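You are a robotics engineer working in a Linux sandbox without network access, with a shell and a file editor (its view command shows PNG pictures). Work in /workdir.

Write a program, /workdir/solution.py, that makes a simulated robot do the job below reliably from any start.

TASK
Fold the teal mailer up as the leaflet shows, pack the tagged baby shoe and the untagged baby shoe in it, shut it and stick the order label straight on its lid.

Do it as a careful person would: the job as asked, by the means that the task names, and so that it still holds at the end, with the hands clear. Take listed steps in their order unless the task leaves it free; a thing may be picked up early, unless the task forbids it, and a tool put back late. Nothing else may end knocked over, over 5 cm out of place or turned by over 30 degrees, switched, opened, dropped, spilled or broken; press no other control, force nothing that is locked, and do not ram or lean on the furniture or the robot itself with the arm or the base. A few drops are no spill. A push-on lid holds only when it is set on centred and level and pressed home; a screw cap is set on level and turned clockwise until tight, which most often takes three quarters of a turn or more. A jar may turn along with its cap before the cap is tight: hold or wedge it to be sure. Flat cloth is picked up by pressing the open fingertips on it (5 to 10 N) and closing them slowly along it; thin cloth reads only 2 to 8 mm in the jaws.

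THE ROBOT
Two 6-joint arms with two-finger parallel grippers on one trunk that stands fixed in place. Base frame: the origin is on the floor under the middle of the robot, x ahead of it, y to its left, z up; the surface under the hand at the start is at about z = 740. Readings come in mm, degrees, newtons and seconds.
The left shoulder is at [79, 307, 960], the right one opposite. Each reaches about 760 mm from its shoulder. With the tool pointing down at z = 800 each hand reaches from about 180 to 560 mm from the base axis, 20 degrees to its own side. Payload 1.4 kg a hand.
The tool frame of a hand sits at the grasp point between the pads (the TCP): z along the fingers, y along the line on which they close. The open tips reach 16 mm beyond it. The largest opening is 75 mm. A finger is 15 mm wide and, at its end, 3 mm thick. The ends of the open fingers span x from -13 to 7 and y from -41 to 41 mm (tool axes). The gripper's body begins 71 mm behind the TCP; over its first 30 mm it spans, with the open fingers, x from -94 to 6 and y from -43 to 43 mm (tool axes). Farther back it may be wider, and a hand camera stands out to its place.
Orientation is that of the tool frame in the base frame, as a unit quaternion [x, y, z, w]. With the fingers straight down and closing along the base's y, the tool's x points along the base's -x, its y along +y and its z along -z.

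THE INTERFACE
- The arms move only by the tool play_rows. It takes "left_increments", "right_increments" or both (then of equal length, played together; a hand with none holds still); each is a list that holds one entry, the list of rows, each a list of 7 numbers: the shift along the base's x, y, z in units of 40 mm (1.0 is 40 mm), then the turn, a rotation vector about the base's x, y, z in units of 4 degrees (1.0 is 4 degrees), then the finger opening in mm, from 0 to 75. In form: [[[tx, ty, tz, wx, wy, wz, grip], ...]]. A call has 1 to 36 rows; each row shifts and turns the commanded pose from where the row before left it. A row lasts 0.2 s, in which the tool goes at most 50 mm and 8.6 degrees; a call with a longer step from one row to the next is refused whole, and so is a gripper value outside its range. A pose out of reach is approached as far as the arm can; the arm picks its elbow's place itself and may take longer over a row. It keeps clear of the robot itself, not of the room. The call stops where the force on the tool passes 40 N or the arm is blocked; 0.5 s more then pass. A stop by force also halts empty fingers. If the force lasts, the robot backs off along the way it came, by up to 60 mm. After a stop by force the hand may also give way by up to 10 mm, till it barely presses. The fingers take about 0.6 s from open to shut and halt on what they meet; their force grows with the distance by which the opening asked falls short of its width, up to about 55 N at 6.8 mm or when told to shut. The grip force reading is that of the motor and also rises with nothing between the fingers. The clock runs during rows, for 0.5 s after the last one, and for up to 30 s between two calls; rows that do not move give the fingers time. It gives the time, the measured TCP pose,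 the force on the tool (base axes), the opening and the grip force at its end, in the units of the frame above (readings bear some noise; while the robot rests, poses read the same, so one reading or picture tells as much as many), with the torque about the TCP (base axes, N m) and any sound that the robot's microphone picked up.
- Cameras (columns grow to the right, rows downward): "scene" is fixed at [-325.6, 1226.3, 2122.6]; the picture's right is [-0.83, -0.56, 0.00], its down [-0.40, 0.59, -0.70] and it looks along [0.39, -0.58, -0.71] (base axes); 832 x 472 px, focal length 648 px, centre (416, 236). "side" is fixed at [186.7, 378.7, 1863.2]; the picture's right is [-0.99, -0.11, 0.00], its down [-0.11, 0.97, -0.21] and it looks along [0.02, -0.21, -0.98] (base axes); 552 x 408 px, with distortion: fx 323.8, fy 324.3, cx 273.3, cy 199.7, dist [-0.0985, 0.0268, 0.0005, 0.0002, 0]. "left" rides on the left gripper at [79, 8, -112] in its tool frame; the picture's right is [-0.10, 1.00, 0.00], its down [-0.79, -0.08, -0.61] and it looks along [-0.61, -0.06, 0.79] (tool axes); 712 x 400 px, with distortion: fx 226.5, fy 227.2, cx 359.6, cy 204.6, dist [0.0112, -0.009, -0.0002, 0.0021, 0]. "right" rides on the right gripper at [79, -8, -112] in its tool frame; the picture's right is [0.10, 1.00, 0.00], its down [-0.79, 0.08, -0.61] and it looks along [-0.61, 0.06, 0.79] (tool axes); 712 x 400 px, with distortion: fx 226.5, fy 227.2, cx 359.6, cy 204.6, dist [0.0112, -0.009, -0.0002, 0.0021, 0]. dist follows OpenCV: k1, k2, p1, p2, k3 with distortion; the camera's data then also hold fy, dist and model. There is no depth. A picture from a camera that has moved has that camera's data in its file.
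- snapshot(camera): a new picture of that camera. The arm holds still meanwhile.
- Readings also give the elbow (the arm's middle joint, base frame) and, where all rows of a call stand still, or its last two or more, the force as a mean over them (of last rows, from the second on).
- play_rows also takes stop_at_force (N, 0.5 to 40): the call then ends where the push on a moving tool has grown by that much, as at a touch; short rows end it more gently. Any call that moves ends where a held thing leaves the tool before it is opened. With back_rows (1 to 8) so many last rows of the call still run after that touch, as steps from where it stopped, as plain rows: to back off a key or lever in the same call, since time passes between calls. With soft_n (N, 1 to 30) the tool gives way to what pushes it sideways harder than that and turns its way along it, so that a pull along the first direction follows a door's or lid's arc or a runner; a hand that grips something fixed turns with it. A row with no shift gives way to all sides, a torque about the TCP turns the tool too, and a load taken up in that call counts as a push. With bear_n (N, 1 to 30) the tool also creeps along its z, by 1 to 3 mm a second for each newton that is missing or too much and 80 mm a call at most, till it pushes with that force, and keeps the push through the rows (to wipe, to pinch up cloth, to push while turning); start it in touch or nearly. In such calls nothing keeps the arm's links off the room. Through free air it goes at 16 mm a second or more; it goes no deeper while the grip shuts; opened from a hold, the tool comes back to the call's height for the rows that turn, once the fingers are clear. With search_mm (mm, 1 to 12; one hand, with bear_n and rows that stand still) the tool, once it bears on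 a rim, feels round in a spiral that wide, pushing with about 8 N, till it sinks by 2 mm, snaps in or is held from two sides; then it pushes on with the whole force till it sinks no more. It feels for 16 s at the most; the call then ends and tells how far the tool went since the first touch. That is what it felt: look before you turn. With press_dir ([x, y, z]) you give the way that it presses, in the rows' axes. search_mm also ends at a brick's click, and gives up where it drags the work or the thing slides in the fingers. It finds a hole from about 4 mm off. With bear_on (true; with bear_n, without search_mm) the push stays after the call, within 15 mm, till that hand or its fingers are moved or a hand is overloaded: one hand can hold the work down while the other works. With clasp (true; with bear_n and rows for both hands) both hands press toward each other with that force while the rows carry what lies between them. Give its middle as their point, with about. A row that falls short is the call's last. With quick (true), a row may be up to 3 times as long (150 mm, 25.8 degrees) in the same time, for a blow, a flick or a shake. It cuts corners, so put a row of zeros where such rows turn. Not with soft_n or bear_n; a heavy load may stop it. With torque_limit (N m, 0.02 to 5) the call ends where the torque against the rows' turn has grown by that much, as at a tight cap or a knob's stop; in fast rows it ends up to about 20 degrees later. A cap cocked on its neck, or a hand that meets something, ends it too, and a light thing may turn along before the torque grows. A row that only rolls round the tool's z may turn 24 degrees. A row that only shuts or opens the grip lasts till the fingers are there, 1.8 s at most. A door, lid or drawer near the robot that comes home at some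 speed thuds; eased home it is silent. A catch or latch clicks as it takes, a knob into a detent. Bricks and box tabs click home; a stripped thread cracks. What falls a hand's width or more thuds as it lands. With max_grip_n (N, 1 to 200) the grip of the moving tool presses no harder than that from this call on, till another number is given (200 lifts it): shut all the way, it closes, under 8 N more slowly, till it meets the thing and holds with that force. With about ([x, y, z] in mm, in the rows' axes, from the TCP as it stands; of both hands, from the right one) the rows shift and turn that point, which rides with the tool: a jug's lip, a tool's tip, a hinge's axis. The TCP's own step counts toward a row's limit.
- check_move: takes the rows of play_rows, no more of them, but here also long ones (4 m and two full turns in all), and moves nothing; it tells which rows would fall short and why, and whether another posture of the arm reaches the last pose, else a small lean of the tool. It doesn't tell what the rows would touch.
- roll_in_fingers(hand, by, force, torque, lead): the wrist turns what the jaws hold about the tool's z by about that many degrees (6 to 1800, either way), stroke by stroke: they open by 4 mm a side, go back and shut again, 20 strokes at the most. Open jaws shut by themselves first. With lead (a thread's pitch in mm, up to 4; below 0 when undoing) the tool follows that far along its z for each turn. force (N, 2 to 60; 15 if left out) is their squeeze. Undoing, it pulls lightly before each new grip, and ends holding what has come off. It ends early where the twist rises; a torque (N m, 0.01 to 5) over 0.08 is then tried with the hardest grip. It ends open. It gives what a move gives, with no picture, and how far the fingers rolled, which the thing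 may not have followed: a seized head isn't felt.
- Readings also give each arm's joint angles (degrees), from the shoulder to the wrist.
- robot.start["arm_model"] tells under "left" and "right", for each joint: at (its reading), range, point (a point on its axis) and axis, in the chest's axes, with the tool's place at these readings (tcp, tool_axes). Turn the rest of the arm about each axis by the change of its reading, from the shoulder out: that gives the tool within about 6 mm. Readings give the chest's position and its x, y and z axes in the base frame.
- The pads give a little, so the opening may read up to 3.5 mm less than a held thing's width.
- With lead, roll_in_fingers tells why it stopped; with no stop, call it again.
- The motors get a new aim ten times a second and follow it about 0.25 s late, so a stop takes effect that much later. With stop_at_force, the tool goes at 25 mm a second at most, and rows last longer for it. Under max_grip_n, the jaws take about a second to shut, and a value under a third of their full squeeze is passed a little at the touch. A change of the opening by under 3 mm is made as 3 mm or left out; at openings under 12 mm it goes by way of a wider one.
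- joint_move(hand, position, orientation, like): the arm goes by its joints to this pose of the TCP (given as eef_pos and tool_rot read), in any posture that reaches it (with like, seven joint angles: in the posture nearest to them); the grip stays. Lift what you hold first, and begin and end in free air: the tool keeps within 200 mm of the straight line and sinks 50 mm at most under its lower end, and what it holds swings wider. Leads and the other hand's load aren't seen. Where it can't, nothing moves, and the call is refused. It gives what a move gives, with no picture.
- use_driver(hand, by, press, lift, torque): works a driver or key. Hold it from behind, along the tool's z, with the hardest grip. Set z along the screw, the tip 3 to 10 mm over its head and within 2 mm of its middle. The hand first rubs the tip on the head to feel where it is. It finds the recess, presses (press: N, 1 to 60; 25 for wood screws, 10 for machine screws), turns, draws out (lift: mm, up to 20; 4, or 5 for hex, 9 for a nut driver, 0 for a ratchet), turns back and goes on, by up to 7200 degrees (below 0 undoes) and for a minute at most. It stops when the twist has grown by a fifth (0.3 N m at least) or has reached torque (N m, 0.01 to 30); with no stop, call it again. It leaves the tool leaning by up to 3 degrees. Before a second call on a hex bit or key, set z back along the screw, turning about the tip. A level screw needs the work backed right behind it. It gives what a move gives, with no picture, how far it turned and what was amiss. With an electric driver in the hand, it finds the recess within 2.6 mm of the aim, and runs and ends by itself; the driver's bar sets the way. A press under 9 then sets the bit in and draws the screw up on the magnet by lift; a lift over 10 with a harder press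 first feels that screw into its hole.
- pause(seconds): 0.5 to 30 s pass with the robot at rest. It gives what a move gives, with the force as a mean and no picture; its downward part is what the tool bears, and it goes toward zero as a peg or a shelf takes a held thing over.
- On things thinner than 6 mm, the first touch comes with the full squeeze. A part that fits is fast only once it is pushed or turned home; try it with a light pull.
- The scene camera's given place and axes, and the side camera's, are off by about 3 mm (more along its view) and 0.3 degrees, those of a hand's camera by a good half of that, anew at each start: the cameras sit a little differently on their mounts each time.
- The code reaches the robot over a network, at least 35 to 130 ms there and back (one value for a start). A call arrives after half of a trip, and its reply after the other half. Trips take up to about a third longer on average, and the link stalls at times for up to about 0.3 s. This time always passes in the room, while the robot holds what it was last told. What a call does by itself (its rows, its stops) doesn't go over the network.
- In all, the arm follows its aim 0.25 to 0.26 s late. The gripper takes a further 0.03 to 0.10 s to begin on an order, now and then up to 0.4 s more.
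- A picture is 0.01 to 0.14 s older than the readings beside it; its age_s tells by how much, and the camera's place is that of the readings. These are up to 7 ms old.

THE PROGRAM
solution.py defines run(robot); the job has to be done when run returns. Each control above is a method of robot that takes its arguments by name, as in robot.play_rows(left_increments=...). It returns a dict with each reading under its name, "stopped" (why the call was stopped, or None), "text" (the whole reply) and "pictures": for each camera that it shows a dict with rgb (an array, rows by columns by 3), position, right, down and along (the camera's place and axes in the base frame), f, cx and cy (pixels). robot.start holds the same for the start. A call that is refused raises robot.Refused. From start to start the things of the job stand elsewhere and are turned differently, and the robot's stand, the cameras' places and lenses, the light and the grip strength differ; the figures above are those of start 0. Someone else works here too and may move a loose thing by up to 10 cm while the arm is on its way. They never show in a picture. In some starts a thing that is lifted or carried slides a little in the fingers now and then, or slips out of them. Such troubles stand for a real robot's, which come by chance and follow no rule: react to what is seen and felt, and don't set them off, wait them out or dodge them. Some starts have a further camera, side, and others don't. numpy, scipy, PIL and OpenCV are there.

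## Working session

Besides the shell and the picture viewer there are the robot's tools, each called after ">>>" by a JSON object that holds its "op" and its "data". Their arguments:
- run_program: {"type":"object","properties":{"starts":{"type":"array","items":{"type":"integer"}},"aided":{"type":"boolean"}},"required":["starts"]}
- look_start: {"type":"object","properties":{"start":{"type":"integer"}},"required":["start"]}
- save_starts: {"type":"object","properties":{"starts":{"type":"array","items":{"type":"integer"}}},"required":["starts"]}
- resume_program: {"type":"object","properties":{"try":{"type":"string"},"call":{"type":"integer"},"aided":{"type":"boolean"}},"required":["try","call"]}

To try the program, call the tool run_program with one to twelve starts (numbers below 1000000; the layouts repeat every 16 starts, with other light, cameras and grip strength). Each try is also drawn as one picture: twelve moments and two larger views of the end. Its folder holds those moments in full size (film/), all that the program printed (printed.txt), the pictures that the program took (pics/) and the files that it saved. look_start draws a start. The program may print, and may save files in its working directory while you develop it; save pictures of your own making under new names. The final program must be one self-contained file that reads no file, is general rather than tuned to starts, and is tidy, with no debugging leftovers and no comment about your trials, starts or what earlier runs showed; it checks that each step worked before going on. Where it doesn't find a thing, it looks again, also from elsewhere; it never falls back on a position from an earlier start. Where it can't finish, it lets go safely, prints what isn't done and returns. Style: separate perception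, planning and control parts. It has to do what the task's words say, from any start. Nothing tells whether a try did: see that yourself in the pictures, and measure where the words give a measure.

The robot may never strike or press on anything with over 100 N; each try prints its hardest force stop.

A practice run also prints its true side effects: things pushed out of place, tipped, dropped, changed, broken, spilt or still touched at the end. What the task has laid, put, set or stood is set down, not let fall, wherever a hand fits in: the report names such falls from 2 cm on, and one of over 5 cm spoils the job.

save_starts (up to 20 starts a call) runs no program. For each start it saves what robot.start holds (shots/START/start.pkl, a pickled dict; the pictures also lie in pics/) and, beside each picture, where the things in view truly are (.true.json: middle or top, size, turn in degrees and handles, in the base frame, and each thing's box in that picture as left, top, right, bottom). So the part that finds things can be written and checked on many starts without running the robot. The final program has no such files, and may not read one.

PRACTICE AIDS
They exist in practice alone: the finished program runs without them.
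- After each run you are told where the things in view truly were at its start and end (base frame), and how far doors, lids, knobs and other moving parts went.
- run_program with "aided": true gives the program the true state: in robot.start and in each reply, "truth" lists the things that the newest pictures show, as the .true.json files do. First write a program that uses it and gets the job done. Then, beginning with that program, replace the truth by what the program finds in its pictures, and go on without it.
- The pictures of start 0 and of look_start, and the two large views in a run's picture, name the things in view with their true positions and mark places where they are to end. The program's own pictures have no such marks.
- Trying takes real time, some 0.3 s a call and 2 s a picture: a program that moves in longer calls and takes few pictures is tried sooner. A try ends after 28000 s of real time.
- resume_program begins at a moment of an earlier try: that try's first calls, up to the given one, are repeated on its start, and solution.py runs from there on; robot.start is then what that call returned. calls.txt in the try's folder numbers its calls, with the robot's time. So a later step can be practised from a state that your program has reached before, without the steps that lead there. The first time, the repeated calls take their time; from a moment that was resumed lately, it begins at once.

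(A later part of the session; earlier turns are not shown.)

```bash
cd /workdir && cat src/f_job.py
```

```text
# =============================================================================
# The job
# =============================================================================

class Job(Worker):
    """The steps. Each starts from what it sees and raises Failed unless it sees or feels that it worked."""

    TRIES = 5

    def __init__(self, robot):
        super().__init__(robot)
        self.sessions = []
        self.stances = {}
        self.stance = self.lid_side = self.lid = self.label_grip = self.carried = None

    # ----- Getting to know the room and the arms -----

    def picture_from(self, hand, way):
        """A picture from a waypoint, or from as near to it as the hand gets."""
        with contextlib.suppress(Failed):
            self.travel(hand, way)
            self.rig.grip(hand, way.opening, rows=1)
        return self.rig.snapshot(hand)

    def look_round(self, what, find, pictures=None):
        """Looks from more and more places until the thing is found."""
        pictures = pictures or [self.rig.snapshot(camera) for camera in ("scene", *HANDS)]
        found = find(pictures)
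        for hand, way in viewpoints():
            if found is None:
                pictures.append(self.picture_from(hand, way))
                found = find(pictures)
        check(found is not None, f"{what} is not in sight")
        return found

    def find_mailer(self):
        pictures = [self.rig.develop(camera, self.rig.robot.start) for camera in ("scene", *HANDS)]
        for picture in pictures[1:]:
            calibrate_fingers(self.rig.models[picture.camera], [picture])
        self.mailer = Mailer(self.look_round("the mailer", find_blank, pictures))

    def calibrate(self, heights, count):
        """Learns the arms' errors from views of the blank; a first and a last view show whether it lay still."""
        first, second = HANDS
        self.rest(second)
        pictures = [self.rig.snapshot(second)]
        for hand in HANDS:
            self.rest(OTHER[hand])
            for way in calibration_ways(self.rig.models[hand], self.rig.develop(hand, self.rig.robot.start),
                                        self.mailer.frame, self.obstacles(), heights, count, self.rig[hand].aim):
                pictures.append(self.picture_from(hand, way))
        pictures.append(self.rig.snapshot(first))
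        views = [(picture, *view) for picture in pictures if (view := view_of_blank(picture, self.mailer.frame))]
        check(views, "the blank's outline is not to be seen")
        seen = views[-1][0].pose @ invert(views[-1][1])
        self.mailer = Mailer(planar(*seen[:2, 3], heading(seen)))
        check(all(sum(view[0].camera == hand for view in views) >= 3 for hand in HANDS), "too few views of the blank")
        models = copy.deepcopy(self.rig.models)
        frame, misfit = calibrate_arms(models, self.sessions + [(self.mailer.frame, views)])
        check(misfit < 4.0, "the views of the blank do not agree")
        self.sessions.append((frame, views))
        self.mailer = Mailer(frame)
        for hand, model in self.rig.models.items():
            own = [view[0] for view in views if view[0].camera == hand]
            model.adopt(models[hand].params)
            calibrate_fingers(model, own)
            self.rig.gains[hand] = np.median([picture.gain for picture in own], axis=0)

    def survey_room(self):
        pictures = [self.picture_from(hand, way) for hand in HANDS[::-1] for way in (outward_way(hand), rest_way(hand))]
        pictures.append(self.rig.snapshot("scene"))
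        earlier = [view[0] for view in self.sessions[-1][1]]
        for picture in earlier:
            picture.register(self.rig.models)
        outline, leaflet_foot = find_table(pictures + earlier)
        label = self.look_round("the label", lambda seen: find_feeder(seen, outline), pictures)
        self.room = Room(outline, leaflet_foot, label)
        self.find_loose_shoes(2, pictures)

    def find_loose_shoes(self, count, pictures=None):
        def find(seen):
            shoes = [shoe for shoe in find_shoes(seen, self.room.outline, 2) if not self.is_packed(shoe)]
            return shoes[:count] if len(shoes) >= count else None

        self.room.shoes = self.look_round("a shoe", find, pictures)

    def is_packed(self, shoe):
        inside = (np.abs(apply(invert(self.mailer.frame), shoe[:3, 3])[:2]) < (SIDE_X, WALL_Y)).all()
        return inside and self.mailer.folds["left inner"] > 60

    # ----- Bringing the mailer where the hands can work on it -----

    def choose_flat_stance(self):
        def effort(side):
            distance, angle = gap(self.mailer.frame, stances[side].frame)
            return stances[side].least + distance / 40 + angle / 8

        stances = {side: Stance(first_folds(side) + [BackWall(side)], self.mailer, FACING_AWAY + 90 * SIDE[side],
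                                self.room, self.rig.models) for side in HANDS}
        self.lid_side = min(HANDS, key=effort)
        self.stances["blank"] = stances[self.lid_side]

    def choose_box_stances(self):
        self.stances |= plan_stances(EARS + OUTER_WALLS + INNER_WALLS + [Packing(self.room.shoes)], self.mailer,
                                     FACING_AWAY, self.room, self.rig.models)

    def choose_closing_stance(self):
        options = []
        for cost, grip in plan_label_grips(self.room.label, self.room, self.rig.models):
            for lid in Lid(grip.helper), Lid(grip.hand):
                if not options or cost < min(option[0] for option in options) - 10:
                    stance = Stance([lid, grip], self.mailer, FACING_AWAY, self.room, self.rig.models)
                    options.append((cost + stance.least, grip, lid, stance))
        _, self.label_grip, self.lid, self.stances["lid"] = min(options, key=lambda option: option[0])

    def take_stance(self, name):
        """Moves the mailer, and any shoe in its way, until it lies about as well as planned for a move."""
        stance = self.stances[name]
        tolerance = 40.0 if stance is self.stance else 10.0
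        for moves in range(8):
            if stance.cost(self.mailer.frame) < stance.least + (6 + 5 * moves if moves else tolerance):
                self.stance = stance
                return self.clear_shoes(stance.room_needed())
            route = plan_route(self.mailer, stance.frame, self.room)
            self.clear_shoes(np.vstack([stance.room_needed(), room_on_route(self.mailer, route)]))
            (self.carry if self.mailer.folds["front"] > 55 else self.slide)(route)
        raise Failed("the mailer will not go where the hands can work on it")

    def clear_shoes(self, needed):
        for index, shoe in enumerate(self.room.shoes):
            if Blocks([shoe_box(shoe)]).clearance(needed) < 12:
                spots = plan_parking(shoe, self.room.shoe_boxes(without=shoe), needed, self.room, self.rig.models)
                grip = self.pick_shoe(index, spots)
                self.put_shoe(grip, spots[grip.hand])
                self.room.shoes.insert(index, spots[grip.hand])

    def slide(self, route):
        stroke = plan_stroke(route, self.room, self.rig.models)
        for hand in HANDS:
            self.travel(hand, stroke.way(hand, 0).lifted(70))
        if self.look(*HANDS) > 25:
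            return
        self.rig.move([(100, {hand: [stroke.way(hand, 0).lifted(20)] for hand in HANDS}),
                       (50, {hand: stroke.landing(hand) for hand in HANDS}),
                       (90, {hand: stroke.sliding(hand) for hand in HANDS})])
        self.mailer = self.mailer.moved_to(stroke.goal)
        self.look(*HANDS)

    def carry(self, route):
        """Draws the mailer along by its front wall."""
        hand, astride, frames = plan_carry(self.mailer, route, self.room, self.rig.models)
        self.rest(OTHER[hand])
        self.approach(hand, astride.lifted(60), doubtful={"front": (50, 92)})
        self.work(hand, (80, astride))
        self.pinch(hand, "the front wall")
        self.go(hand, (100, *[astride.opened(0).on(frame) for frame in frames]))
        self.mailer = self.mailer.moved_to(frames[-1])
        self.rig.settle(hand, within=3, tries=1)
        self.rig.grip(hand, astride.opening)
        self.work(hand, (120, astride.lifted(70)))
        self.look(hand)

    def pinch(self, hand, what):
        check(0.6 < self.rig.grip(hand, 0, max_grip_n=200) < 5, f"{what} is not between the fingers")

    # ----- Folding -----

    def raise_edge(self, flap):
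        """Prises a flap up until its edge stays clear of the table; gives the flap's slope."""
        hand, holder = flap.hand, flap.holder
        self.approach(hand, flap.hover, holder, flap.doubtful)
        for attempt in range(4):
            if flap.slope(self.mailer) < flap.ENOUGH:
                overhangs = self.room.support(apply(self.mailer.frame, flap.edge)) < 3
                self.work(holder.hand, (60, holder.braced(3 * flap.inward)))
                landing = flap.landing(overhangs, attempt)
                self.work(hand, (120, landing[0].lifted(20)), (60, landing[0].lifted(4)), (30, *landing),
                          (20, *flap.catching(overhangs, attempt)))
                radius = np.clip(flap.radius(self.in_mailer(hand)), flap.length - 6, flap.length + 6)
                self.work(hand, (40, *flap.lifting(radius)), (100, *flap.leaving(radius)))
                self.work(holder.hand, (60, holder.braced(0 * Z)))
                self.expect(flap.prised)
                self.look(hand, doubtful=flap.doubtful)
        check(flap.slope(self.mailer) >= flap.ENOUGH, "the edge slips off the finger")
        return flap.slope(self.mailer)

    def fold_flap(self, number):
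        flap = first_folds(self.lid_side)[number]
        self.take_stance("blank")
        start = min(self.raise_edge(flap), 80)
        behind = flap.behind(start)[0]
        self.work(flap.hand, (120, behind.lifted(40)), (70, behind), (45, *flap.sweeping(start)),
                  (100, *flap.returning()))
        self.expect({flap.name: flap.rest})
        self.look(flap.hand, doubtful={flap.name: (-3, 105)})
        check(self.mailer.folds[flap.name] > flap.rest - 14, "it has sprung back")

    def fold_back_wall(self):
        move = BackWall(self.lid_side)
        self.take_stance("blank")

        def astride():
            return move.way(self.mailer.folds["back"], self.mailer.folds["lid"], 0, 32)

        self.approach(move.hand, astride().lifted(70), move.holder, {"back": (0, 80), "lid": (-80, 0)})
        self.rig.settle(move.hand)
        self.work(move.hand, (80, astride()))
        self.pinch(move.hand, "the wing")
        self.work(move.hand, (60, *move.folding(self.mailer.folds["back"])), (80, *move.returning()))
        self.rig.grip(move.hand, 40)
        self.work(move.hand, (100, move.returning()[-1].opened(40).lifted(70)))
        self.expect(move.RESULT)
        self.look(move.hand, doubtful={"back": (0, 90), "lid": (-90, 0)})
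        check(self.mailer.folds["back"] > 46, "it has sprung back")

    def fold_ear(self, ear):
        hand = ear.hand
        self.take_stance(ear.name)

        def astride():
            return ear.astride(self.mailer.folds[ear.wall], self.mailer.folds[ear.name])

        self.approach(hand, astride()[0].lifted(60), ear.holder)
        opened, shut = astride()
        self.work(hand, (80, opened), (40, shut))
        self.pinch(hand, "the ear")
        self.work(hand, (100, *ear.twisting(self.mailer.folds[ear.name]), *ear.returning()))
        self.rig.grip(hand, 36, rows=2)
        self.work(hand, (120, ear.returning()[-1].opened(36).lifted(60)))
        self.expect({ear.name: 81})
        self.look(hand, doubtful={ear.name: (-15, 95)})
        check(self.mailer.folds[ear.name] > 62, "it has sprung back")

    def raise_outer_wall(self, wall):
        hand = wall.hand
        self.take_stance(wall.name)
        self.raise_edge(wall)
        shape = side_shape(self.mailer, hand)
        self.work(hand, (100, *wall.reaching(*shape)), (50, *wall.gathering(*shape)))
        self.pinch(hand, "the inner wall")
        raising = wall.raising(shape[0])
        self.work(hand, (65, *raising))
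        self.rig.grip(hand, 30, rows=2)
        self.work(hand, (120, raising[-1].opened(30).lifted(35), wall.viewpoint))
        self.expect(wall.result)
        self.look(hand, doubtful={wall.name: (0, 80)})
        check(self.mailer.folds[wall.name] > 38, "it has sprung back")

    def hold_walls_upright(self, move):
        hand = move.hand
        self.approach(hand, move.pinch(90, 54, wall=72), doubtful={"front": (55, 92)})
        self.work(hand, (100, move.pinch(opening=54, wall=self.mailer.folds["front"])), (40, move.pinch(opening=8)))
        self.pinch(hand, "the front wall")
        self.work(hand, (40, move.pinch(), move.pinch(force=7)))
        self.expect({"front": 90} | {f"{side} front ear": 87 for side in HANDS})
        self.approach(move.helper, move.on_ear(30).lifted(70), doubtful={"back": (44, 90)})
        lean = 93 - self.mailer.folds["back"]
        self.work(move.helper, (120, move.on_ear(lean).lifted(15)))
        self.rig.settle(move.helper)
        self.work(move.helper, (30, *move.drawing(max(lean, 18))))
        self.work(move.helper, (40, *move.bearing(self.in_mailer(move.helper))))
        self.expect({"back": 91} | {f"{side} back ear": 87 for side in HANDS})
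        self.work(hand, (120, move.pinch(), *[move.pinch(opening=20)] * 2, move.pinch(110, 20)))

    def lock_side(self, wall):
        hand, clicks = wall.hand, self.rig.clicks
        self.take_stance(wall.name)
        if wall.uprights:
            self.hold_walls_upright(wall.uprights)
        self.approach(hand, wall.hover, wall.holder, {f"{hand} outer": (15, 75)})
        shape = side_shape(self.mailer, hand)
        self.work(hand, (120, *wall.reaching(*shape)), (50, *wall.raising(*shape)), (40, *wall.rolling()))
        for squeeze, force in ((7, 18), (4, 26), (25, 26)):
            if self.rig.clicks < clicks + 2:
                self.work(hand, (30, *[wall.clamp()] * 4), max_grip_n=200)
                self.rig.grip(hand, 0, rows=2, max_grip_n=squeeze)
                self.work(hand, (30, wall.clamp(6), wall.clamp(force)))
        self.work(hand, (100, wall.astride(13, 6), *[wall.astride(13, 18)] * 2, wall.astride(85, 18)), max_grip_n=200)
        if self.rig.clicks < clicks + 2:
            self.expect({f"{hand} outer": 54, f"{hand} top": 42, f"{hand} inner": 48})
            self.approach(hand, wall.hover, doubtful={f"{hand} outer": (12, 90), f"{hand} inner": (0, 100)})
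            raise Failed("the tabs did not click into their slots")
        self.expect(wall.result)

    # ----- Packing -----

    def pick_shoe(self, index, spots):
        """Takes a shoe up; gives the grip."""
        for _ in range(4):
            shoe = self.room.shoes[index]
            obstacles = Blocks(STAND + self.room.fixtures() + self.room.shoe_boxes(without=shoe) + self.mailer.boxes())
            grip = plan_shoe_grip(shoe, spots, obstacles, self.rig.models)
            self.rest(OTHER[grip.hand])
            self.travel(grip.hand, grip.take(shoe).lifted(80))
            others = [other for other in self.room.shoes if other is not shoe]
            seen = find_shoe_near(self.rig.snapshot(grip.hand), shoe, others)
            if seen is None or self.is_packed(seen):
                self.find_loose_shoes(len(self.room.shoes))
                continue
            self.room.shoes[index] = seen
            if np.dot(gap(seen, shoe), (1, 1)) > 25:
                continue
            self.go(grip.hand, (100, grip.take(seen).lifted(45)), (70, grip.take(seen)))
            self.rig.grip(grip.hand, 0, rows=6, max_grip_n=18)
            self.go(grip.hand, (80, grip.take(seen).opened(0).lifted(35)))
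            if self.holds_shoe(grip.hand):
                self.carried = (grip, self.room.shoes.pop(index))
                self.loads[grip.hand] = grip.load()
                return grip
            self.rig.grip(grip.hand, grip.OPENING, max_grip_n=200)
        raise Failed("the shoe will not be picked up")

    def holds_shoe(self, hand):
        return 15 < self.rig[hand].width < 60

    def put_shoe(self, grip, spot, height=35.0):
        hand, put = grip.hand, grip.put(spot)
        self.travel(hand, put.lifted(height))
        self.rig.settle(hand)
        if self.holds_shoe(hand):
            self.go(hand, (70, put.lifted(10)), (40, put))
        self.carried = None
        del self.loads[hand]
        if not self.holds_shoe(hand):
            self.rig.grip(hand, grip.OPENING, max_grip_n=200)
            self.find_loose_shoes(len(self.room.shoes) + 1)
            raise Failed("the shoe has slipped out")
        opening = self.rig[hand].width + 8
        self.rig.grip(hand, opening, max_grip_n=200)
        self.go(hand, (90, put.opened(opening).lifted(height + 25)))

    def let_go(self):
        """A shoe that is still in a hand is put back first."""
        if self.carried:
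            grip, origin = self.carried
            with contextlib.suppress(Failed):
                self.put_shoe(grip, origin)
                self.room.shoes.append(origin)
        super().let_go()

    def pack_shoe(self, y):
        self.take_stance("shoes")
        index = int(np.argmin([gap(shoe, self.mailer.frame)[0] for shoe in self.room.shoes]))
        grip = self.pick_shoe(index, box_spots(self.mailer.frame, y))
        self.travel(grip.hand, grip.put(box_spots(self.mailer.frame, y)[grip.hand]).lifted(80))
        self.look(grip.hand)
        self.put_shoe(grip, box_spots(self.mailer.frame, y)[grip.hand], 80)
        if not shoe_lies_at(self.rig.snapshot(grip.hand), self.mailer.frame @ shift(y=y)):
            self.find_loose_shoes(len(self.room.shoes) + 1)
            raise Failed("the shoe is not in the box")

    # ----- Shutting and labelling -----

    def shut_lid(self):
        lid = self.lid
        hand, helper = lid.hand, lid.helper
        self.take_stance("lid")
        self.approach(helper, lid.pinch(85, 30), doubtful={"lid": (-80, 60)})
        self.rig.settle(helper, within=2)
        self.work(helper, (60, lid.pinch(opening=30)))
        self.pinch(helper, "the front wall")
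        self.work(helper, (40, lid.pinch(force=4)))
        ajar = max(75.0, 180 - self.mailer.folds["back"] - self.mailer.folds["lid"])
        self.approach(hand, lid.push(ajar, share=0, off=14, aside=100))
        self.work(hand, (100, lid.push(ajar, share=0, off=14)), (70, *lid.raising(ajar)))
        self.work(helper, (100, lid.pinch(), *[lid.pinch(opening=14)] * 2, *lid.unpinching()))
        self.work(hand, (50, *lid.lowering()))
        self.expect({"lid": 42})
        self.look(helper, doubtful={"lid": (20, 60)})
        self.work(helper, (100, lid.guide(46, 91, 36, off=25)))
        self.rig.move([(30, {who: [way.on(self.mailer.frame) for way in ways] for who, ways in lid.tucking().items()})])
        self.work(hand, (30, *lid.closing()))
        self.expect(lid.RESULT)
        height = apply(self.in_mailer(hand), TIP)[2]
        self.work(hand, (30, lid.push(0, share=0), lid.push(0, share=0, off=15)), (100, lid.push(0, share=0, off=60)))
        self.look(*HANDS, doubtful={"lid": (-20, 93)})
        check(height < BOX_HEIGHT + 7 and self.mailer.folds["lid"] > 74, "the lid does not go down")

    def pick_label(self):
        grip = self.label_grip
        hand = grip.hand
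        for _ in range(3):
            expected = self.room.label
            self.travel(hand, grip.hover().on(expected))
            self.rig.settle(hand, within=1)
            seen = find_label([self.rig.snapshot(hand)], expected)
            self.room.label = seen if seen is not None else self.look_round(
                "the label", lambda pictures: find_feeder(pictures, self.room.outline))
            if seen is not None and np.dot(gap(seen, expected), (1, 1)) < 20:
                break
        else:
            raise Failed("the label is not where it seemed to be")
        self.go(hand, (50, grip.pinch()), frame=self.room.label)
        self.rig.settle(hand, within=1)
        self.rig.grip(hand, 0, rows=4, max_grip_n=200)
        self.go(hand, (50, *grip.peeling()), frame=self.room.label)
        check(self.label_in_hand() is not None, "the label is not between the fingers")
        self.loads[hand] = grip.load()

    def label_in_hand(self):
        """The label's frame in the tool's frame, or None."""
        tool = self.rig[self.label_grip.hand].tool
        seen = find_label([self.rig.snapshot(self.label_grip.hand)], tool @ self.label_grip.label_in_tool(), 12.0)
        return None if seen is None else invert(tool) @ seen

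    def stick_label(self):
        grip = self.label_grip
        hand, steady, press = grip.hand, grip.steadying(), grip.press(0, 15, 12)
        self.approach(grip.helper, steady.hover)
        self.bear_down(steady)
        laying = [way.on(LABEL_PLACE) for way in grip.laying()]
        self.travel(hand, laying[0].lifted(25).on(self.mailer.frame))
        self.rig.settle(hand, within=1)
        self.look(*HANDS)
        self.work(hand, (30, *laying))
        self.work(grip.helper, (50, steady.landing[0], steady.landing[0].lifted(8), press.landing[0].lifted(8),
                                *press.landing))
        frame = self.mailer.frame @ LABEL_PLACE
        del self.loads[hand]
        self.go(hand, (40, *grip.unsticking()), (20, grip.withdrawing()[0]), (50, grip.withdrawing()[1]), frame=frame)

    def smooth_label(self):
        """Dabs the label down all over, which also presses the lid home, and looks at both."""
        grip, hand = self.label_grip, self.label_grip.helper
        self.rest(grip.hand)
        self.approach(hand, grip.press(0, 0, 0).hover, doubtful={"lid": (60, 93)})
        for spot in ((0, 33), (-18, 5), (18, 5), (0, -10), (-17, -32), (17, -32)):
            dab = grip.press(*spot, 8)
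            self.work(hand, (80, dab.landing[0].lifted(10 + 120 * cosd(min(90, self.mailer.folds["lid"])))),
                      (40, *dab.landing, dab.landing[0].lifted(10)))
        self.work(hand, (100, dab.hover.lifted(30)))
        self.expect(Lid.RESULT)
        self.look(hand, doubtful={"lid": (60, 93)})
        check(self.mailer.folds["lid"] > 85, "the lid has come up again")
        check(find_label([self.rig.snapshot(hand)], self.mailer.frame @ LABEL_PLACE) is not None,
              "the label is not on the lid")

    def withdraw(self):
        for hand in HANDS:
            self.rest(hand)

    STEPS = (
        ("find the mailer", find_mailer),
        ("calibrate the arms", calibrate, (150, 205), 5),
        ("survey the table", survey_room),
        ("choose a place for the blank", choose_flat_stance),
        ("lay the blank ready", take_stance, "blank"),
        ("calibrate the arms again", calibrate, (70, 130), 6),
        ("fold the front wall", fold_flap, 0),
        ("fold the first lid wing", fold_flap, 1),
        ("fold the second lid wing", fold_flap, 2),
        ("fold the tuck flap", fold_flap, 3),
        ("fold the back wall", fold_back_wall),
        ("choose places for the box", choose_box_stances),
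        ("turn the mailer", take_stance, EARS[0].name),
        ("fold the right front ear", fold_ear, EARS[0]),
        ("fold the right back ear", fold_ear, EARS[1]),
        ("fold the left front ear", fold_ear, EARS[2]),
        ("fold the left back ear", fold_ear, EARS[3]),
        ("raise the right outer wall", raise_outer_wall, OUTER_WALLS[0]),
        ("raise the left outer wall", raise_outer_wall, OUTER_WALLS[1]),
        ("lock the right side", lock_side, INNER_WALLS[0]),
        ("lock the left side", lock_side, INNER_WALLS[1]),
        ("pack the first shoe", pack_shoe, Packing.ROWS[0]),
        ("pack the second shoe", pack_shoe, Packing.ROWS[1]),
        ("choose a place for shutting", choose_closing_stance),
        ("set the box ready", take_stance, "lid"),
        ("shut the lid", shut_lid),
        ("take the label", pick_label),
        ("stick the label on", stick_label),
        ("press the label and the lid down", smooth_label),
        ("withdraw the hands", withdraw))

    def persist(self, name, step, *arguments):
        """Tries a step several times, letting go in between; tells whether it was done."""
        for _ in range(self.TRIES):
            try:
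                step(self, *arguments)
                return True
            except (Failed, self.rig.robot.Refused) as trouble:
                print(f"Trouble trying to {name}: {trouble}.")
                self.let_go()
        return False


def run(robot):
    job = Job(robot)
    for number, step in enumerate(Job.STEPS):
        if not job.persist(*step):
            print("Not done:", "; ".join(name for name, *_ in Job.STEPS[number:]) + ".")
            return
    print("The mailer is folded, packed, shut and labelled.")
```

```bash
cd /workdir && cat src/e_control.py harness.py
```

```text
# =============================================================================
# Control
# =============================================================================

def check(condition, trouble):
    if not condition:
        raise Failed(trouble)


def pushing_torque(hand, way):
    """Joint torques for a push, lessened where the soft joints would trail the command too far."""
    q = inverse(hand, way.tool)
    torque = joint_torque(hand, q, way.point, way.push)
    lead = gap(forward(hand, q), forward(hand, q + torque / Arm.STIFFNESS))[0]
    return torque * min(1.0, Arm.LONGEST_LEAD / (lead + 1e-6))


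class Arm:
    """What is known of one arm: its model, its readings and what it was last told."""

    FRICTION = np.array([0.3, 0.4, 0.35, 0.38, 0.44, 0.38])
    FRICTION_PER_LOAD = np.array([0.04, 0.055, 0.06, 0.15, 0.25, 0.15])
    STIFFNESS = np.radians([80.0, 80.0, 80.0, 10.0, 10.0, 10.0])
    LONGEST_LEAD = 92.0

    def __init__(self, hand, start):
        self.hand = hand
        self.reading = start
        tool = pose(np.array(start["arm_model"][hand]["tool_axes"]).T, start[hand + "_eef_pos"])
        self.model = ArmModel(hand, invert(tool) @ Picture(hand, start["pictures"][hand], {}).pose)
        self.opening = min(75.0, self.width)
        self.rebase()
        self.unsure = False

    def read_pose(self):
        return pose(Rotation.from_quat(self.reading[self.hand + "_tool_rot"]).as_matrix(),
                    self.reading[self.hand + "_eef_pos"])

    def posture(self):
        q = inverse(self.hand, self.read_pose())
        return q, gravity_torque(self.hand, q), q - inverse(self.hand, self.command)

    @property
    def tool(self):
        """Where the fingers truly are."""
        return self.model.tool(self.posture())

    @property
    def goal(self):
        """Where the fingers were last sent."""
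        return self.model.tool_at(self.aim)

    @property
    def width(self):
        return self.reading[self.hand + "_width"]

    @property
    def force(self):
        return np.array(self.reading[self.hand + "_force"])

    def command_for(self, q, opening, torque):
        """Commanded pose that sends the joints to q with this torque, their friction made up for."""
        self.slack = np.clip(self.slack + (q - self.aim) / 0.2, -1, 1)
        self.trim = self.trim * np.exp(-np.abs(q - self.aim) / 8)
        self.aim, self.opening, self.torque = q, opening, torque
        friction = self.FRICTION + self.FRICTION_PER_LOAD * np.abs(torque - gravity_torque(self.hand, q))
        wanted = q + friction * self.slack + self.trim + torque / self.STIFFNESS
        return forward(self.hand, np.clip(wanted, JOINT_RANGE[:, 0] + 0.5, JOINT_RANGE[:, 1] - 0.5))

    def row_to(self, command):
        step = (command[:3, 3] - self.command[:3, 3]) / 40
        twist = spin_vector(command[:3, :3] @ self.command[:3, :3].T) / 4
        self.command = command
        return [float(v) for v in (*step, *twist, np.clip(self.opening, 0, 75))]

    def rebase(self):
        """After a stop the robot's command is about where the arm stands."""
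        self.command, self.unsure = self.read_pose(), True
        self.aim = self.posture()[0]
        self.trim, self.slack, self.torque = np.zeros((3, 6))


class Rig:
    """Both arms: moves through true poses, and pictures with true camera poses."""

    def __init__(self, robot):
        self.robot = robot
        self.arms = {hand: Arm(hand, robot.start) for hand in HANDS}
        self.models = {hand: arm.model for hand, arm in self.arms.items()}
        self.gains = {}
        self.clicks = 0

    def __getitem__(self, hand):
        return self.arms[hand]

    def take(self, reply):
        for arm in self.arms.values():
            arm.reading = reply
        self.clicks += str(reply.get("heard", "")).count("click")
        return reply

    def develop(self, camera, reply):
        picture = Picture(camera, reply["pictures"][camera],
                          {hand: (arm.posture(), arm.width) for hand, arm in self.arms.items()})
        picture.register(self.models)
        gain = self.gains[camera] if camera in self.gains else white_balance(picture)
        if gain is not None:
            picture.gain = gain
        return picture

    def snapshot(self, camera):
        return self.develop(camera, self.robot.snapshot(camera=camera))

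    def play(self, tracks, **options):
        """Plays lists of (joint angles, opening, torque), one per hand.

        Any stop relaxes both arms, so the idle one is told its push again. A card that slides
        out from between the jaws is no reason to stop: the rest of the track is played."""
        idle = {hand: [(arm.aim, arm.opening, arm.torque)] for hand, arm in self.arms.items()
                if hand not in tracks and arm.torque.any()}
        rows, steps = {hand: [] for hand in tracks}, []
        for index, step in enumerate(zip(*tracks.values())):
            legs = {hand: (self[hand].command, self[hand].command_for(*aim)) for hand, aim in zip(tracks, step)}
            count = int(np.ceil((np.array([gap(*leg) for leg in legs.values()]) / (49.0, 8.5)).max() + 1e-9))
            for hand, leg in legs.items():
                rows[hand] += [self[hand].row_to(blend(*leg, (i + 1) / count)) for i in range(count)]
            steps += [index] * count
        for first in range(0, len(steps), 36):
            batch = {hand + "_increments": [rows[hand][first:first + 36]] for hand in rows}
            reply = self.take(self.robot.play_rows(**batch, **options))
            if reply["stopped"] or "out of reach" in reply["text"]:
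                for hand in HANDS if reply["stopped"] else tracks:
                    self[hand].rebase()
                row = re.search(r"row (\d+).*held thing", reply["stopped"] or "")
                if not row:
                    raise Failed(f"a move was cut short ({reply['stopped'] or 'out of reach'})")
                if idle:
                    self.play(idle)
                done = steps[min(first + int(row.group(1)), len(steps) - 1)]
                return self.play({hand: track[done:] for hand, track in tracks.items()}, **options)

    def move(self, legs, **options):
        """Plays legs, each a speed (mm/s) and a list of waypoints for each hand; the hands keep in step."""
        tracks = {hand: [] for hand in legs[0][1]}
        last = {hand: (self[hand].goal, self[hand].opening, self[hand].torque) for hand in tracks}
        for speed, paths in legs:
            for ways in zip(*paths.values()):
                ends = {hand: (way.tool, way.opening, pushing_torque(hand, way)) for hand, way in zip(paths, ways)}
                gaps = np.array([(*gap(last[hand][0], ends[hand][0]),
                                  np.abs((ends[hand][2] - last[hand][2]) / Arm.STIFFNESS).max())
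                                 for hand in paths]).max(axis=0)
                count = int(max(1, np.ceil(gaps / (0.2 * speed, min(6.0, 0.08 * speed), 1.5)).max()))
                for hand, t in itertools.product(paths, np.arange(1, count + 1) / count):
                    tool = blend(last[hand][0], ends[hand][0], t)
                    q = self.models[hand].reach(tool)
                    if np.dot(gap(tool, self.models[hand].tool_at(q)), (1, 1)) > 25:
                        raise Failed(f"the {hand} hand cannot reach where it is needed")
                    tracks[hand].append((q, *(a + t * (b - a) for a, b in zip(last[hand][1:], ends[hand][1:]))))
                last = ends
        self.play(tracks, **options)

    def grip(self, hand, opening, rows=3, **options):
        self.play({hand: [(self[hand].aim, opening, self[hand].torque)] * rows}, **options)
        return self[hand].width

    def settle(self, *hands, within=1.5, tries=3):
        """Trims the commands of free hands until they rest where they were sent."""
        for _ in range(tries):
            off = [self[hand] for hand in hands if gap(self[hand].tool, self[hand].goal)[0] > within]
            if not off:
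                break
            for arm in off:
                error = arm.aim - arm.posture()[0]
                behind = error * arm.slack > 0
                arm.trim = np.clip(arm.trim + np.where(behind, 0.9, 0.3) * error, -2.0, 2.0)
                arm.slack = np.where(np.abs(error) > 0.12, np.sign(error), arm.slack)
            self.play({arm.hand: [(arm.aim, arm.opening, arm.torque)] for arm in off})

    def find_command(self, hand):
        """A free hand arrives from either side; the mean of where it stops tells what the robot's command is."""
        arm, reached = self[hand], []
        aim, arm.trim = arm.aim, np.zeros(6)
        for sign in (1, -1):
            self.play({hand: [(aim + sign * off, arm.opening, np.zeros(6)) for off in (3, 3, 2, 1, 0, 0)]})
            reached.append(arm.posture()[0])
        found, meant = forward(hand, np.mean(reached, axis=0)), forward(hand, aim)
        arm.command = pose(found[:3, :3] @ meant[:3, :3].T @ arm.command[:3, :3],
                           arm.command[:3, 3] + found[:3, 3] - meant[:3, 3])


NO_LOAD = np.zeros((0, 4))


class Worker:
    """The robot together with what it knows of the mailer and the room."""

    def __init__(self, robot):
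        self.rig = Rig(robot)
        self.mailer, self.room = None, Room()
        self.presses, self.loads = {}, {}

    def obstacles(self):
        return Blocks([TABLE] + STAND + self.room.fixtures() + self.room.shoe_boxes()
                      + (self.mailer.boxes() if self.mailer else []))

    def here(self, hand):
        return Way(self.rig[hand].goal, self.rig[hand].opening)

    def in_mailer(self, hand):
        """Where a hand truly is, in the mailer's frame."""
        return invert(self.mailer.frame) @ self.rig[hand].tool

    def go(self, hand, *legs, frame=np.eye(4), **options):
        """Follows legs, each a speed and the waypoints, which lie in the given frame."""
        self.rig.move([(speed, {hand: [way.on(frame) for way in ways]}) for speed, *ways in legs], **options)

    def work(self, hand, *legs, **options):
        self.go(hand, *legs, frame=self.mailer.frame, **options)

    def travel(self, hand, way, make_way=True):
        """Goes to a waypoint through free air; the other hand makes way if it is idle."""
        arm, other = self.rig[hand], self.rig[OTHER[hand]]
        if arm.unsure:
            arm.unsure = False
            self.rest(hand, make_way)
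            self.rig.find_command(hand)
        if arm.torque.any():
            self.go(hand, (100, self.here(hand)), (60, self.here(hand).lifted(12)))
        self.presses.pop(hand, None)
        steps, gap_to_other = plan_travel(arm.model, self.here(hand), way, self.obstacles(),
                                          spheres_at(other.hand, self.here(other.hand)), self.loads.get(hand, NO_LOAD))
        check(np.dot(gap(arm.model.tool_at(steps[-1][0]), way.tool), (1, 0.6)) < 25,
              f"the {hand} hand cannot reach where it is needed")
        if gap_to_other < 20 and make_way and not other.torque.any() and not self.is_resting(other.hand):
            self.rest(other.hand, make_way=False)
            return self.travel(hand, way, make_way=False)
        check(gap_to_other > -3 or self.is_resting(hand, way), "the arms are in each other's way")
        self.rig.play({hand: [(q, opening, np.zeros(6)) for q, opening in steps]})

    def is_resting(self, hand, way=None):
        return gap((way or self.here(hand)).tool, rest_way(hand).tool)[0] < 30

    def rest(self, hand, make_way=True):
        if not self.is_resting(hand):
            self.travel(hand, rest_way(hand).opened(0 if hand in self.loads else 75), make_way)

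    def look(self, *hands, doubtful=None):
        """Brings the mailer's model up to date from the hands' cameras; gives how far the mailer had moved."""
        tracker = MailerTracker([self.rig.snapshot(hand) for hand in hands])
        before, doubtful = self.mailer, doubtful or {}
        found = tracker.fit(before, doubtful)
        if not tracker.explains(*found):
            found = max(found, tracker.fit(tracker.find_again(before), doubtful), key=lambda fit: tracker.score(fit[0]))
        if not tracker.explains(*found):
            raise Failed("the mailer does not look as it should")
        self.mailer = found[0]
        return np.dot(gap(before.frame, self.mailer.frame), (1, 2))

    def expect(self, folds):
        self.mailer = self.mailer.with_folds(folds)

    def approach(self, hand, way, holder=None, doubtful=None):
        """Brings a hand to a waypoint at the mailer and the holder down on it, and looks whether it has moved."""
        self.travel(hand, way.on(self.mailer.frame))
        lands = holder is not None and not np.array_equal(self.presses.get(holder.hand), holder.spot)
        if lands:
            self.travel(holder.hand, holder.hover.on(self.mailer.frame))
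        if self.look(hand, *[OTHER[hand]] * lands, doubtful=doubtful) > 25:
            raise Failed("the mailer was not where it had been")
        if lands:
            self.bear_down(holder)
            self.look(hand)

    def bear_down(self, press):
        self.work(press.hand, (100, press.landing[0].lifted(15)), (40, *press.landing))
        self.presses[press.hand] = press.spot

    def let_go(self):
        """Both hands relax, open a little unless they carry something, and rise clear."""
        for hand in sorted(HANDS, key=lambda hand: self.rig[hand].torque.any()):
            arm = self.rig[hand]
            try:
                if hand not in self.loads:
                    self.rig.play({hand: [(arm.posture()[0], min(75.0, arm.width + 14), np.zeros(6))] * 3},
                                  max_grip_n=200)
                self.rest(hand)
            except Failed as trouble:
                print(f"The {hand} hand could not withdraw: {trouble}.")
        self.presses.clear()
"""Dev harness around lib2: logging of truth against estimates, checkpoints, picture metadata."""
import sys,pickle,time,glob,traceback,copy
sys.path.insert(0,'/workdir')
import lib2
from lib2 import *
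np.set_printoptions(suppress=True,precision=1,linewidth=200)
TRUE={'front wall':'front','back wall':'back','lid':'lid','tuck flap':'tuck'}
SH={'front':'F','back':'B','lid':'lid','tuck':'T'}
for s_ in HANDS:
    for k,l,v in (('front ear','front ear','fe'),('back ear','back ear','be'),('outer wall','outer','o'),('wall top','top','t'),('inner wall','inner','i'),('lid wing','wing','w')):
        TRUE[f'{s_} {k}']=f'{s_} {l}';SH[f'{s_} {l}']=s_[0].upper()+v
class State:
    lines=[];pics=[];T={};fresh={};clock=0;job=None;t0=time.process_time();cpu={}
S=State
def say(*a):
    S.lines.append(' '.join(str(x) for x in a));open('log.txt','w').write('\n'.join(S.lines)+'\n')
lib2.print=lambda *a:(say('>>',*a),print(*a))
class Counted:
    def __init__(s,robot,n=0):
        s._r=robot;s.n=n;s.note(robot.start)
    def note(s,reply):
        S.clock=reply.get('clock',S.clock);S.reply=reply
        if reply.get('pictures'):
            for t in reply.get('truth',[]): S.T[t['name']]=t;S.fresh[t['name']]=s.n
        extra=[f'{k}: {v}' for k,v in reply.items() if not k.startswith(('left_','right_','chest','text','clock','truth','pictures','stopped','arm_model','taken')) and 'joints allow' not in k and 'stops so far' not in k]
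        if reply.get('stopped') or extra: say('  !',s.n,reply.get('stopped'),extra,reply.get('left_force'),reply.get('right_force'),where())
    def __getattr__(s,k):
        v=getattr(s._r,k)
        if k in('start','Refused'): return v
        def f(**kw):
            s.n+=1
            r=v(**kw);s.note(r);return r
        return f
def where():
    return '/'.join(f'{f.name}:{f.lineno}' for f in traceback.extract_stack() if f.filename.endswith('lib2.py') and f.name not in('persist','play','move','go','work'))
def true_folds(since):
    return {TRUE[n[12:]]:t['now'] for n,t in S.T.items() if 'now' in t and S.fresh[n]>since}
def true_frame():
    m=S.T.get('teal mailer')
    return None if m is None else planar(*m['centre'][:2],m['yaw'])
def fmt(F): return f'({F[0,3]:.0f},{F[1,3]:.0f},{heading(F):.0f})'
_develop=Rig.develop
def develop(s,camera,reply):
    p=_develop(s,camera,reply);n=getattr(s.robot,'n',0)
    if reply is not s.robot.start:
        m=S.job.mailer if S.job else None
        S.pics.append(dict(n=n,camera=camera,arms=p.arms,pose=p.pose,gain=p.gain,truth=reply.get('truth'),where=where(),step=S.step,
            data={k:v for k,v in reply['pictures'][camera].items() if k!='rgb'},mailer=m and (m.frame,dict(m.folds)),models=copy.deepcopy(s.models),hidden=None))
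    return p
Rig.develop=develop
_look=Worker.look
def look(s,*hands,doubtful=None):
    n=s.rig.robot.n;before=s.mailer;t=time.process_time();err=None
    try: return _look(s,*hands,doubtful=doubtful)
    except Failed as e: err=e;raise
    finally:
        for p in S.pics[-len(hands):]: p['doubtful']=doubtful;p['group']=n
        tf=true_folds(n);m=s.mailer;T=true_frame();txt=''
        if T is not None:
            off=getattr(s,'offset',np.eye(4));T=off@T;d=invert(T)@m.frame
            txt=f'err({d[0,3]:.0f},{d[1,3]:.0f},{heading(d):.0f}) tilt {S.T["teal mailer"].get("tilt")}'
        fs=' '.join(f'{SH[k]}={m.folds[k]:.0f}/{tf[k]:.0f}' if k in tf else f'{SH[k]}={m.folds[k]:.0f}' for k in SH if k in (doubtful or {}) or (k in tf and abs(tf[k]-m.folds[k])>5) or (T is None and abs(m.folds[k]-before.folds[k])>4))
        mv=gap(before.frame,m.frame)
        say(f'  look {n+1}',''.join(h[0] for h in hands),fmt(m.frame),f'mv {mv[0]:.0f}/{mv[1]:.0f}',txt,fs,f'[{S.fit}]',f'FAILED {err}' if err else '',f'{time.process_time()-t:.1f}s')
Worker.look=look
_explains=MailerTracker.explains
def explains(s,mailer,agreeing):
    S.fit=f'n{agreeing} ov{s.overlap(mailer):.2f}';return _explains(s,mailer,agreeing)
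MailerTracker.explains=explains
_cal=lib2.calibrate_arms
def cal(models,sessions):
    f,mis=_cal(models,sessions);say('  calib views',len(sessions[-1][1]),f'misfit {mis:.2f}',fmt(f),'true',fmt(true_frame()) if S.T else '',[models[h].params[3:6] for h in HANDS])
    if S.T: S.job.offset=f@invert(true_frame())
    return f,mis
lib2.calibrate_arms=cal
_pinch=Job.pinch
def pinch(s,hand,what):
    try: _pinch(s,hand,what)
    finally: say('  pinch',what,s.rig[hand].width)
Job.pinch=pinch
_play=Rig.play
def play(s,tracks,**o):
    try: return _play(s,tracks,**o)
    finally:
        m=S.job.mailer if S.job else None;I=invert(m.frame) if m else np.eye(4);out=[]
        for h in HANDS:
            a=s[h]
            if h in tracks or a.torque.any():
                tip,goal=apply(I@a.tool,TIP),apply(I@a.goal,TIP)
                out.append(f'{h[0].upper()}{"" if h in tracks else "(idle)"} goal{goal.round(0)} d{(tip-goal).round(1)} f{(I[:3,:3]@a.force).round(0)} w{a.width:.1f}')
        with open('trace.txt','a') as f: f.write(f'{getattr(s.robot,"n",0)} t{S.clock:.0f} {where()} '+' | '.join(out)+'\n')
Rig.play=play
_lih=Job.label_in_hand
def lih(s):
    r=_lih(s)
    if r is not None:
        d=invert(s.label_grip.label_in_tool())@r;say('  label in hand',d[:3,3],f'{heading(d):.1f}','width',s.rig[s.label_grip.hand].width,'true',S.T.get('order label'))
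    return r
Job.label_in_hand=lih
_fl=lib2.find_label
def fl(p,g,*a):
    r=_fl(p,g,*a)
    t=S.T.get('order label');off=getattr(S.job,'offset',np.eye(4))
    say('  find_label guess',fmt(g),'->',None if r is None else fmt(r),'true',t and fmt(off@planar(*t['centre'][:2],t['yaw'])));return r
lib2.find_label=fl
def final_truth():
    T=true_frame()
    if T is None: return
    I=invert(T)
    say('TRUE',*[f"{n[:8]}{fmt(I@planar(*t['centre'][:2],t['yaw']))}z{t['centre'][2]-740:.0f}" for n,t in S.T.items() if 'shoe' in n or n=='order label'],' '.join(f'{SH[k]}={v:.0f}' for k,v in true_folds(-1).items()))
def checkpoint(job,number):
    d=dict(job.__dict__);rig=copy.copy(job.rig);rig.robot=None;d['rig']=rig
    for a in rig.arms.values(): a.reading={k:v for k,v in a.reading.items() if k!='pictures'}
    if number>Job.STEPS.index(next(s for s in Job.STEPS if s[0]=='fold the front wall')): d['sessions']=[]
    pickle.dump((d,job.rig.robot.n),open(f'ck_{number}.pkl','wb'))
def number_of(name): return name if isinstance(name,int) else next(i for i,s in enumerate(Job.STEPS) if name in s[0])
def restore(robot,run,step):
    d,n=pickle.load(open(glob.glob(f'/workdir/runs/{run}*')[0]+f'/ck_{number_of(step)}.pkl','rb'))
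    job=Job.__new__(Job);job.loads={};job.carried=None;job.__dict__.update(d);job.rig.robot=Counted(robot,n);return job
def pick_resume(robot,options):
    """options: {run: step}; picks the run whose checkpoint matches robot.start"""
    import cv2
    st=robot.start
    for run,step in options.items():
        folder=glob.glob(f'/workdir/runs/{run}*')[0];d,n=pickle.load(open(folder+f'/ck_{number_of(step)}.pkl','rb'))
        if 'clock' in st and 'left_eef_pos' in st:
            r=d['rig'].arms['left'].reading
            if np.allclose(st['left_eef_pos'],r['left_eef_pos'],atol=2) and np.allclose(st['right_eef_pos'],r['right_eef_pos'],atol=2): return run,step
        for cam,p in st.get('pictures',{}).items():
            if cam in HANDS and np.linalg.norm(np.array(p['position'])-d['rig'].arms[cam].read_pose()[:3,3]-d['rig'].arms[cam].read_pose()[:3,:3]@d['rig'].arms[cam].model.mount[:3,3])<1.0: return run,step
    raise RuntimeError('no checkpoint matches')
def drive(robot,resume=None,until=None,tries=None,after=None):
    S.step='start';first=0
    if isinstance(resume,dict):
        import os,re
        say('cwd',os.getcwd());resume=pick_resume(robot,resume)
    if resume: job=restore(robot,*resume);first=number_of(resume[1])
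    else: job=Job(Counted(robot))
    S.job=job
    if tries: Job.TRIES=tries
    try:
        for number,step in enumerate(Job.STEPS):
            if number<first: continue
            checkpoint(job,number)
            if until is not None and number>=number_of(until): break
            S.step=step[0];say(f'STEP {number} call {job.rig.robot.n} t={S.clock:.0f} cpu={time.process_time()-S.t0:.0f}',step[0])
            ok=job.persist(*step)
            if 'survey' in step[0] and ok:
                off=getattr(job,'offset',np.eye(4))
                say('  room: front',job.room.outline[:,0].min(),'leaflet',job.room.leaflet_foot,'label',fmt(job.room.label),'shoes',*map(fmt,job.room.shoes),'| true',*[fmt(off@planar(*t['centre'][:2],t['yaw'])) for n,t in S.T.items() if 'shoe' in n or 'label' in n])
            if 'choose' in step[0] and ok: say('  stances',*{f'{fmt(v.frame)}={v.least:.0f}':0 for v in job.stances.values()},job.lid_side,job.label_grip and (job.lid.hand,job.label_grip.skew,job.label_grip.camera_side))
            if not ok: say('GAVE UP');break
        if after: after(job)
        job.rig.robot.snapshot(camera='scene');final_truth()
    except BaseException:
        say(traceback.format_exc())
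    finally:
        say(f'END call {job.rig.robot.n} t={S.clock:.0f} cpu={time.process_time()-S.t0:.0f}')
        pickle.dump(S.pics,open('pics.pkl','wb'))
```

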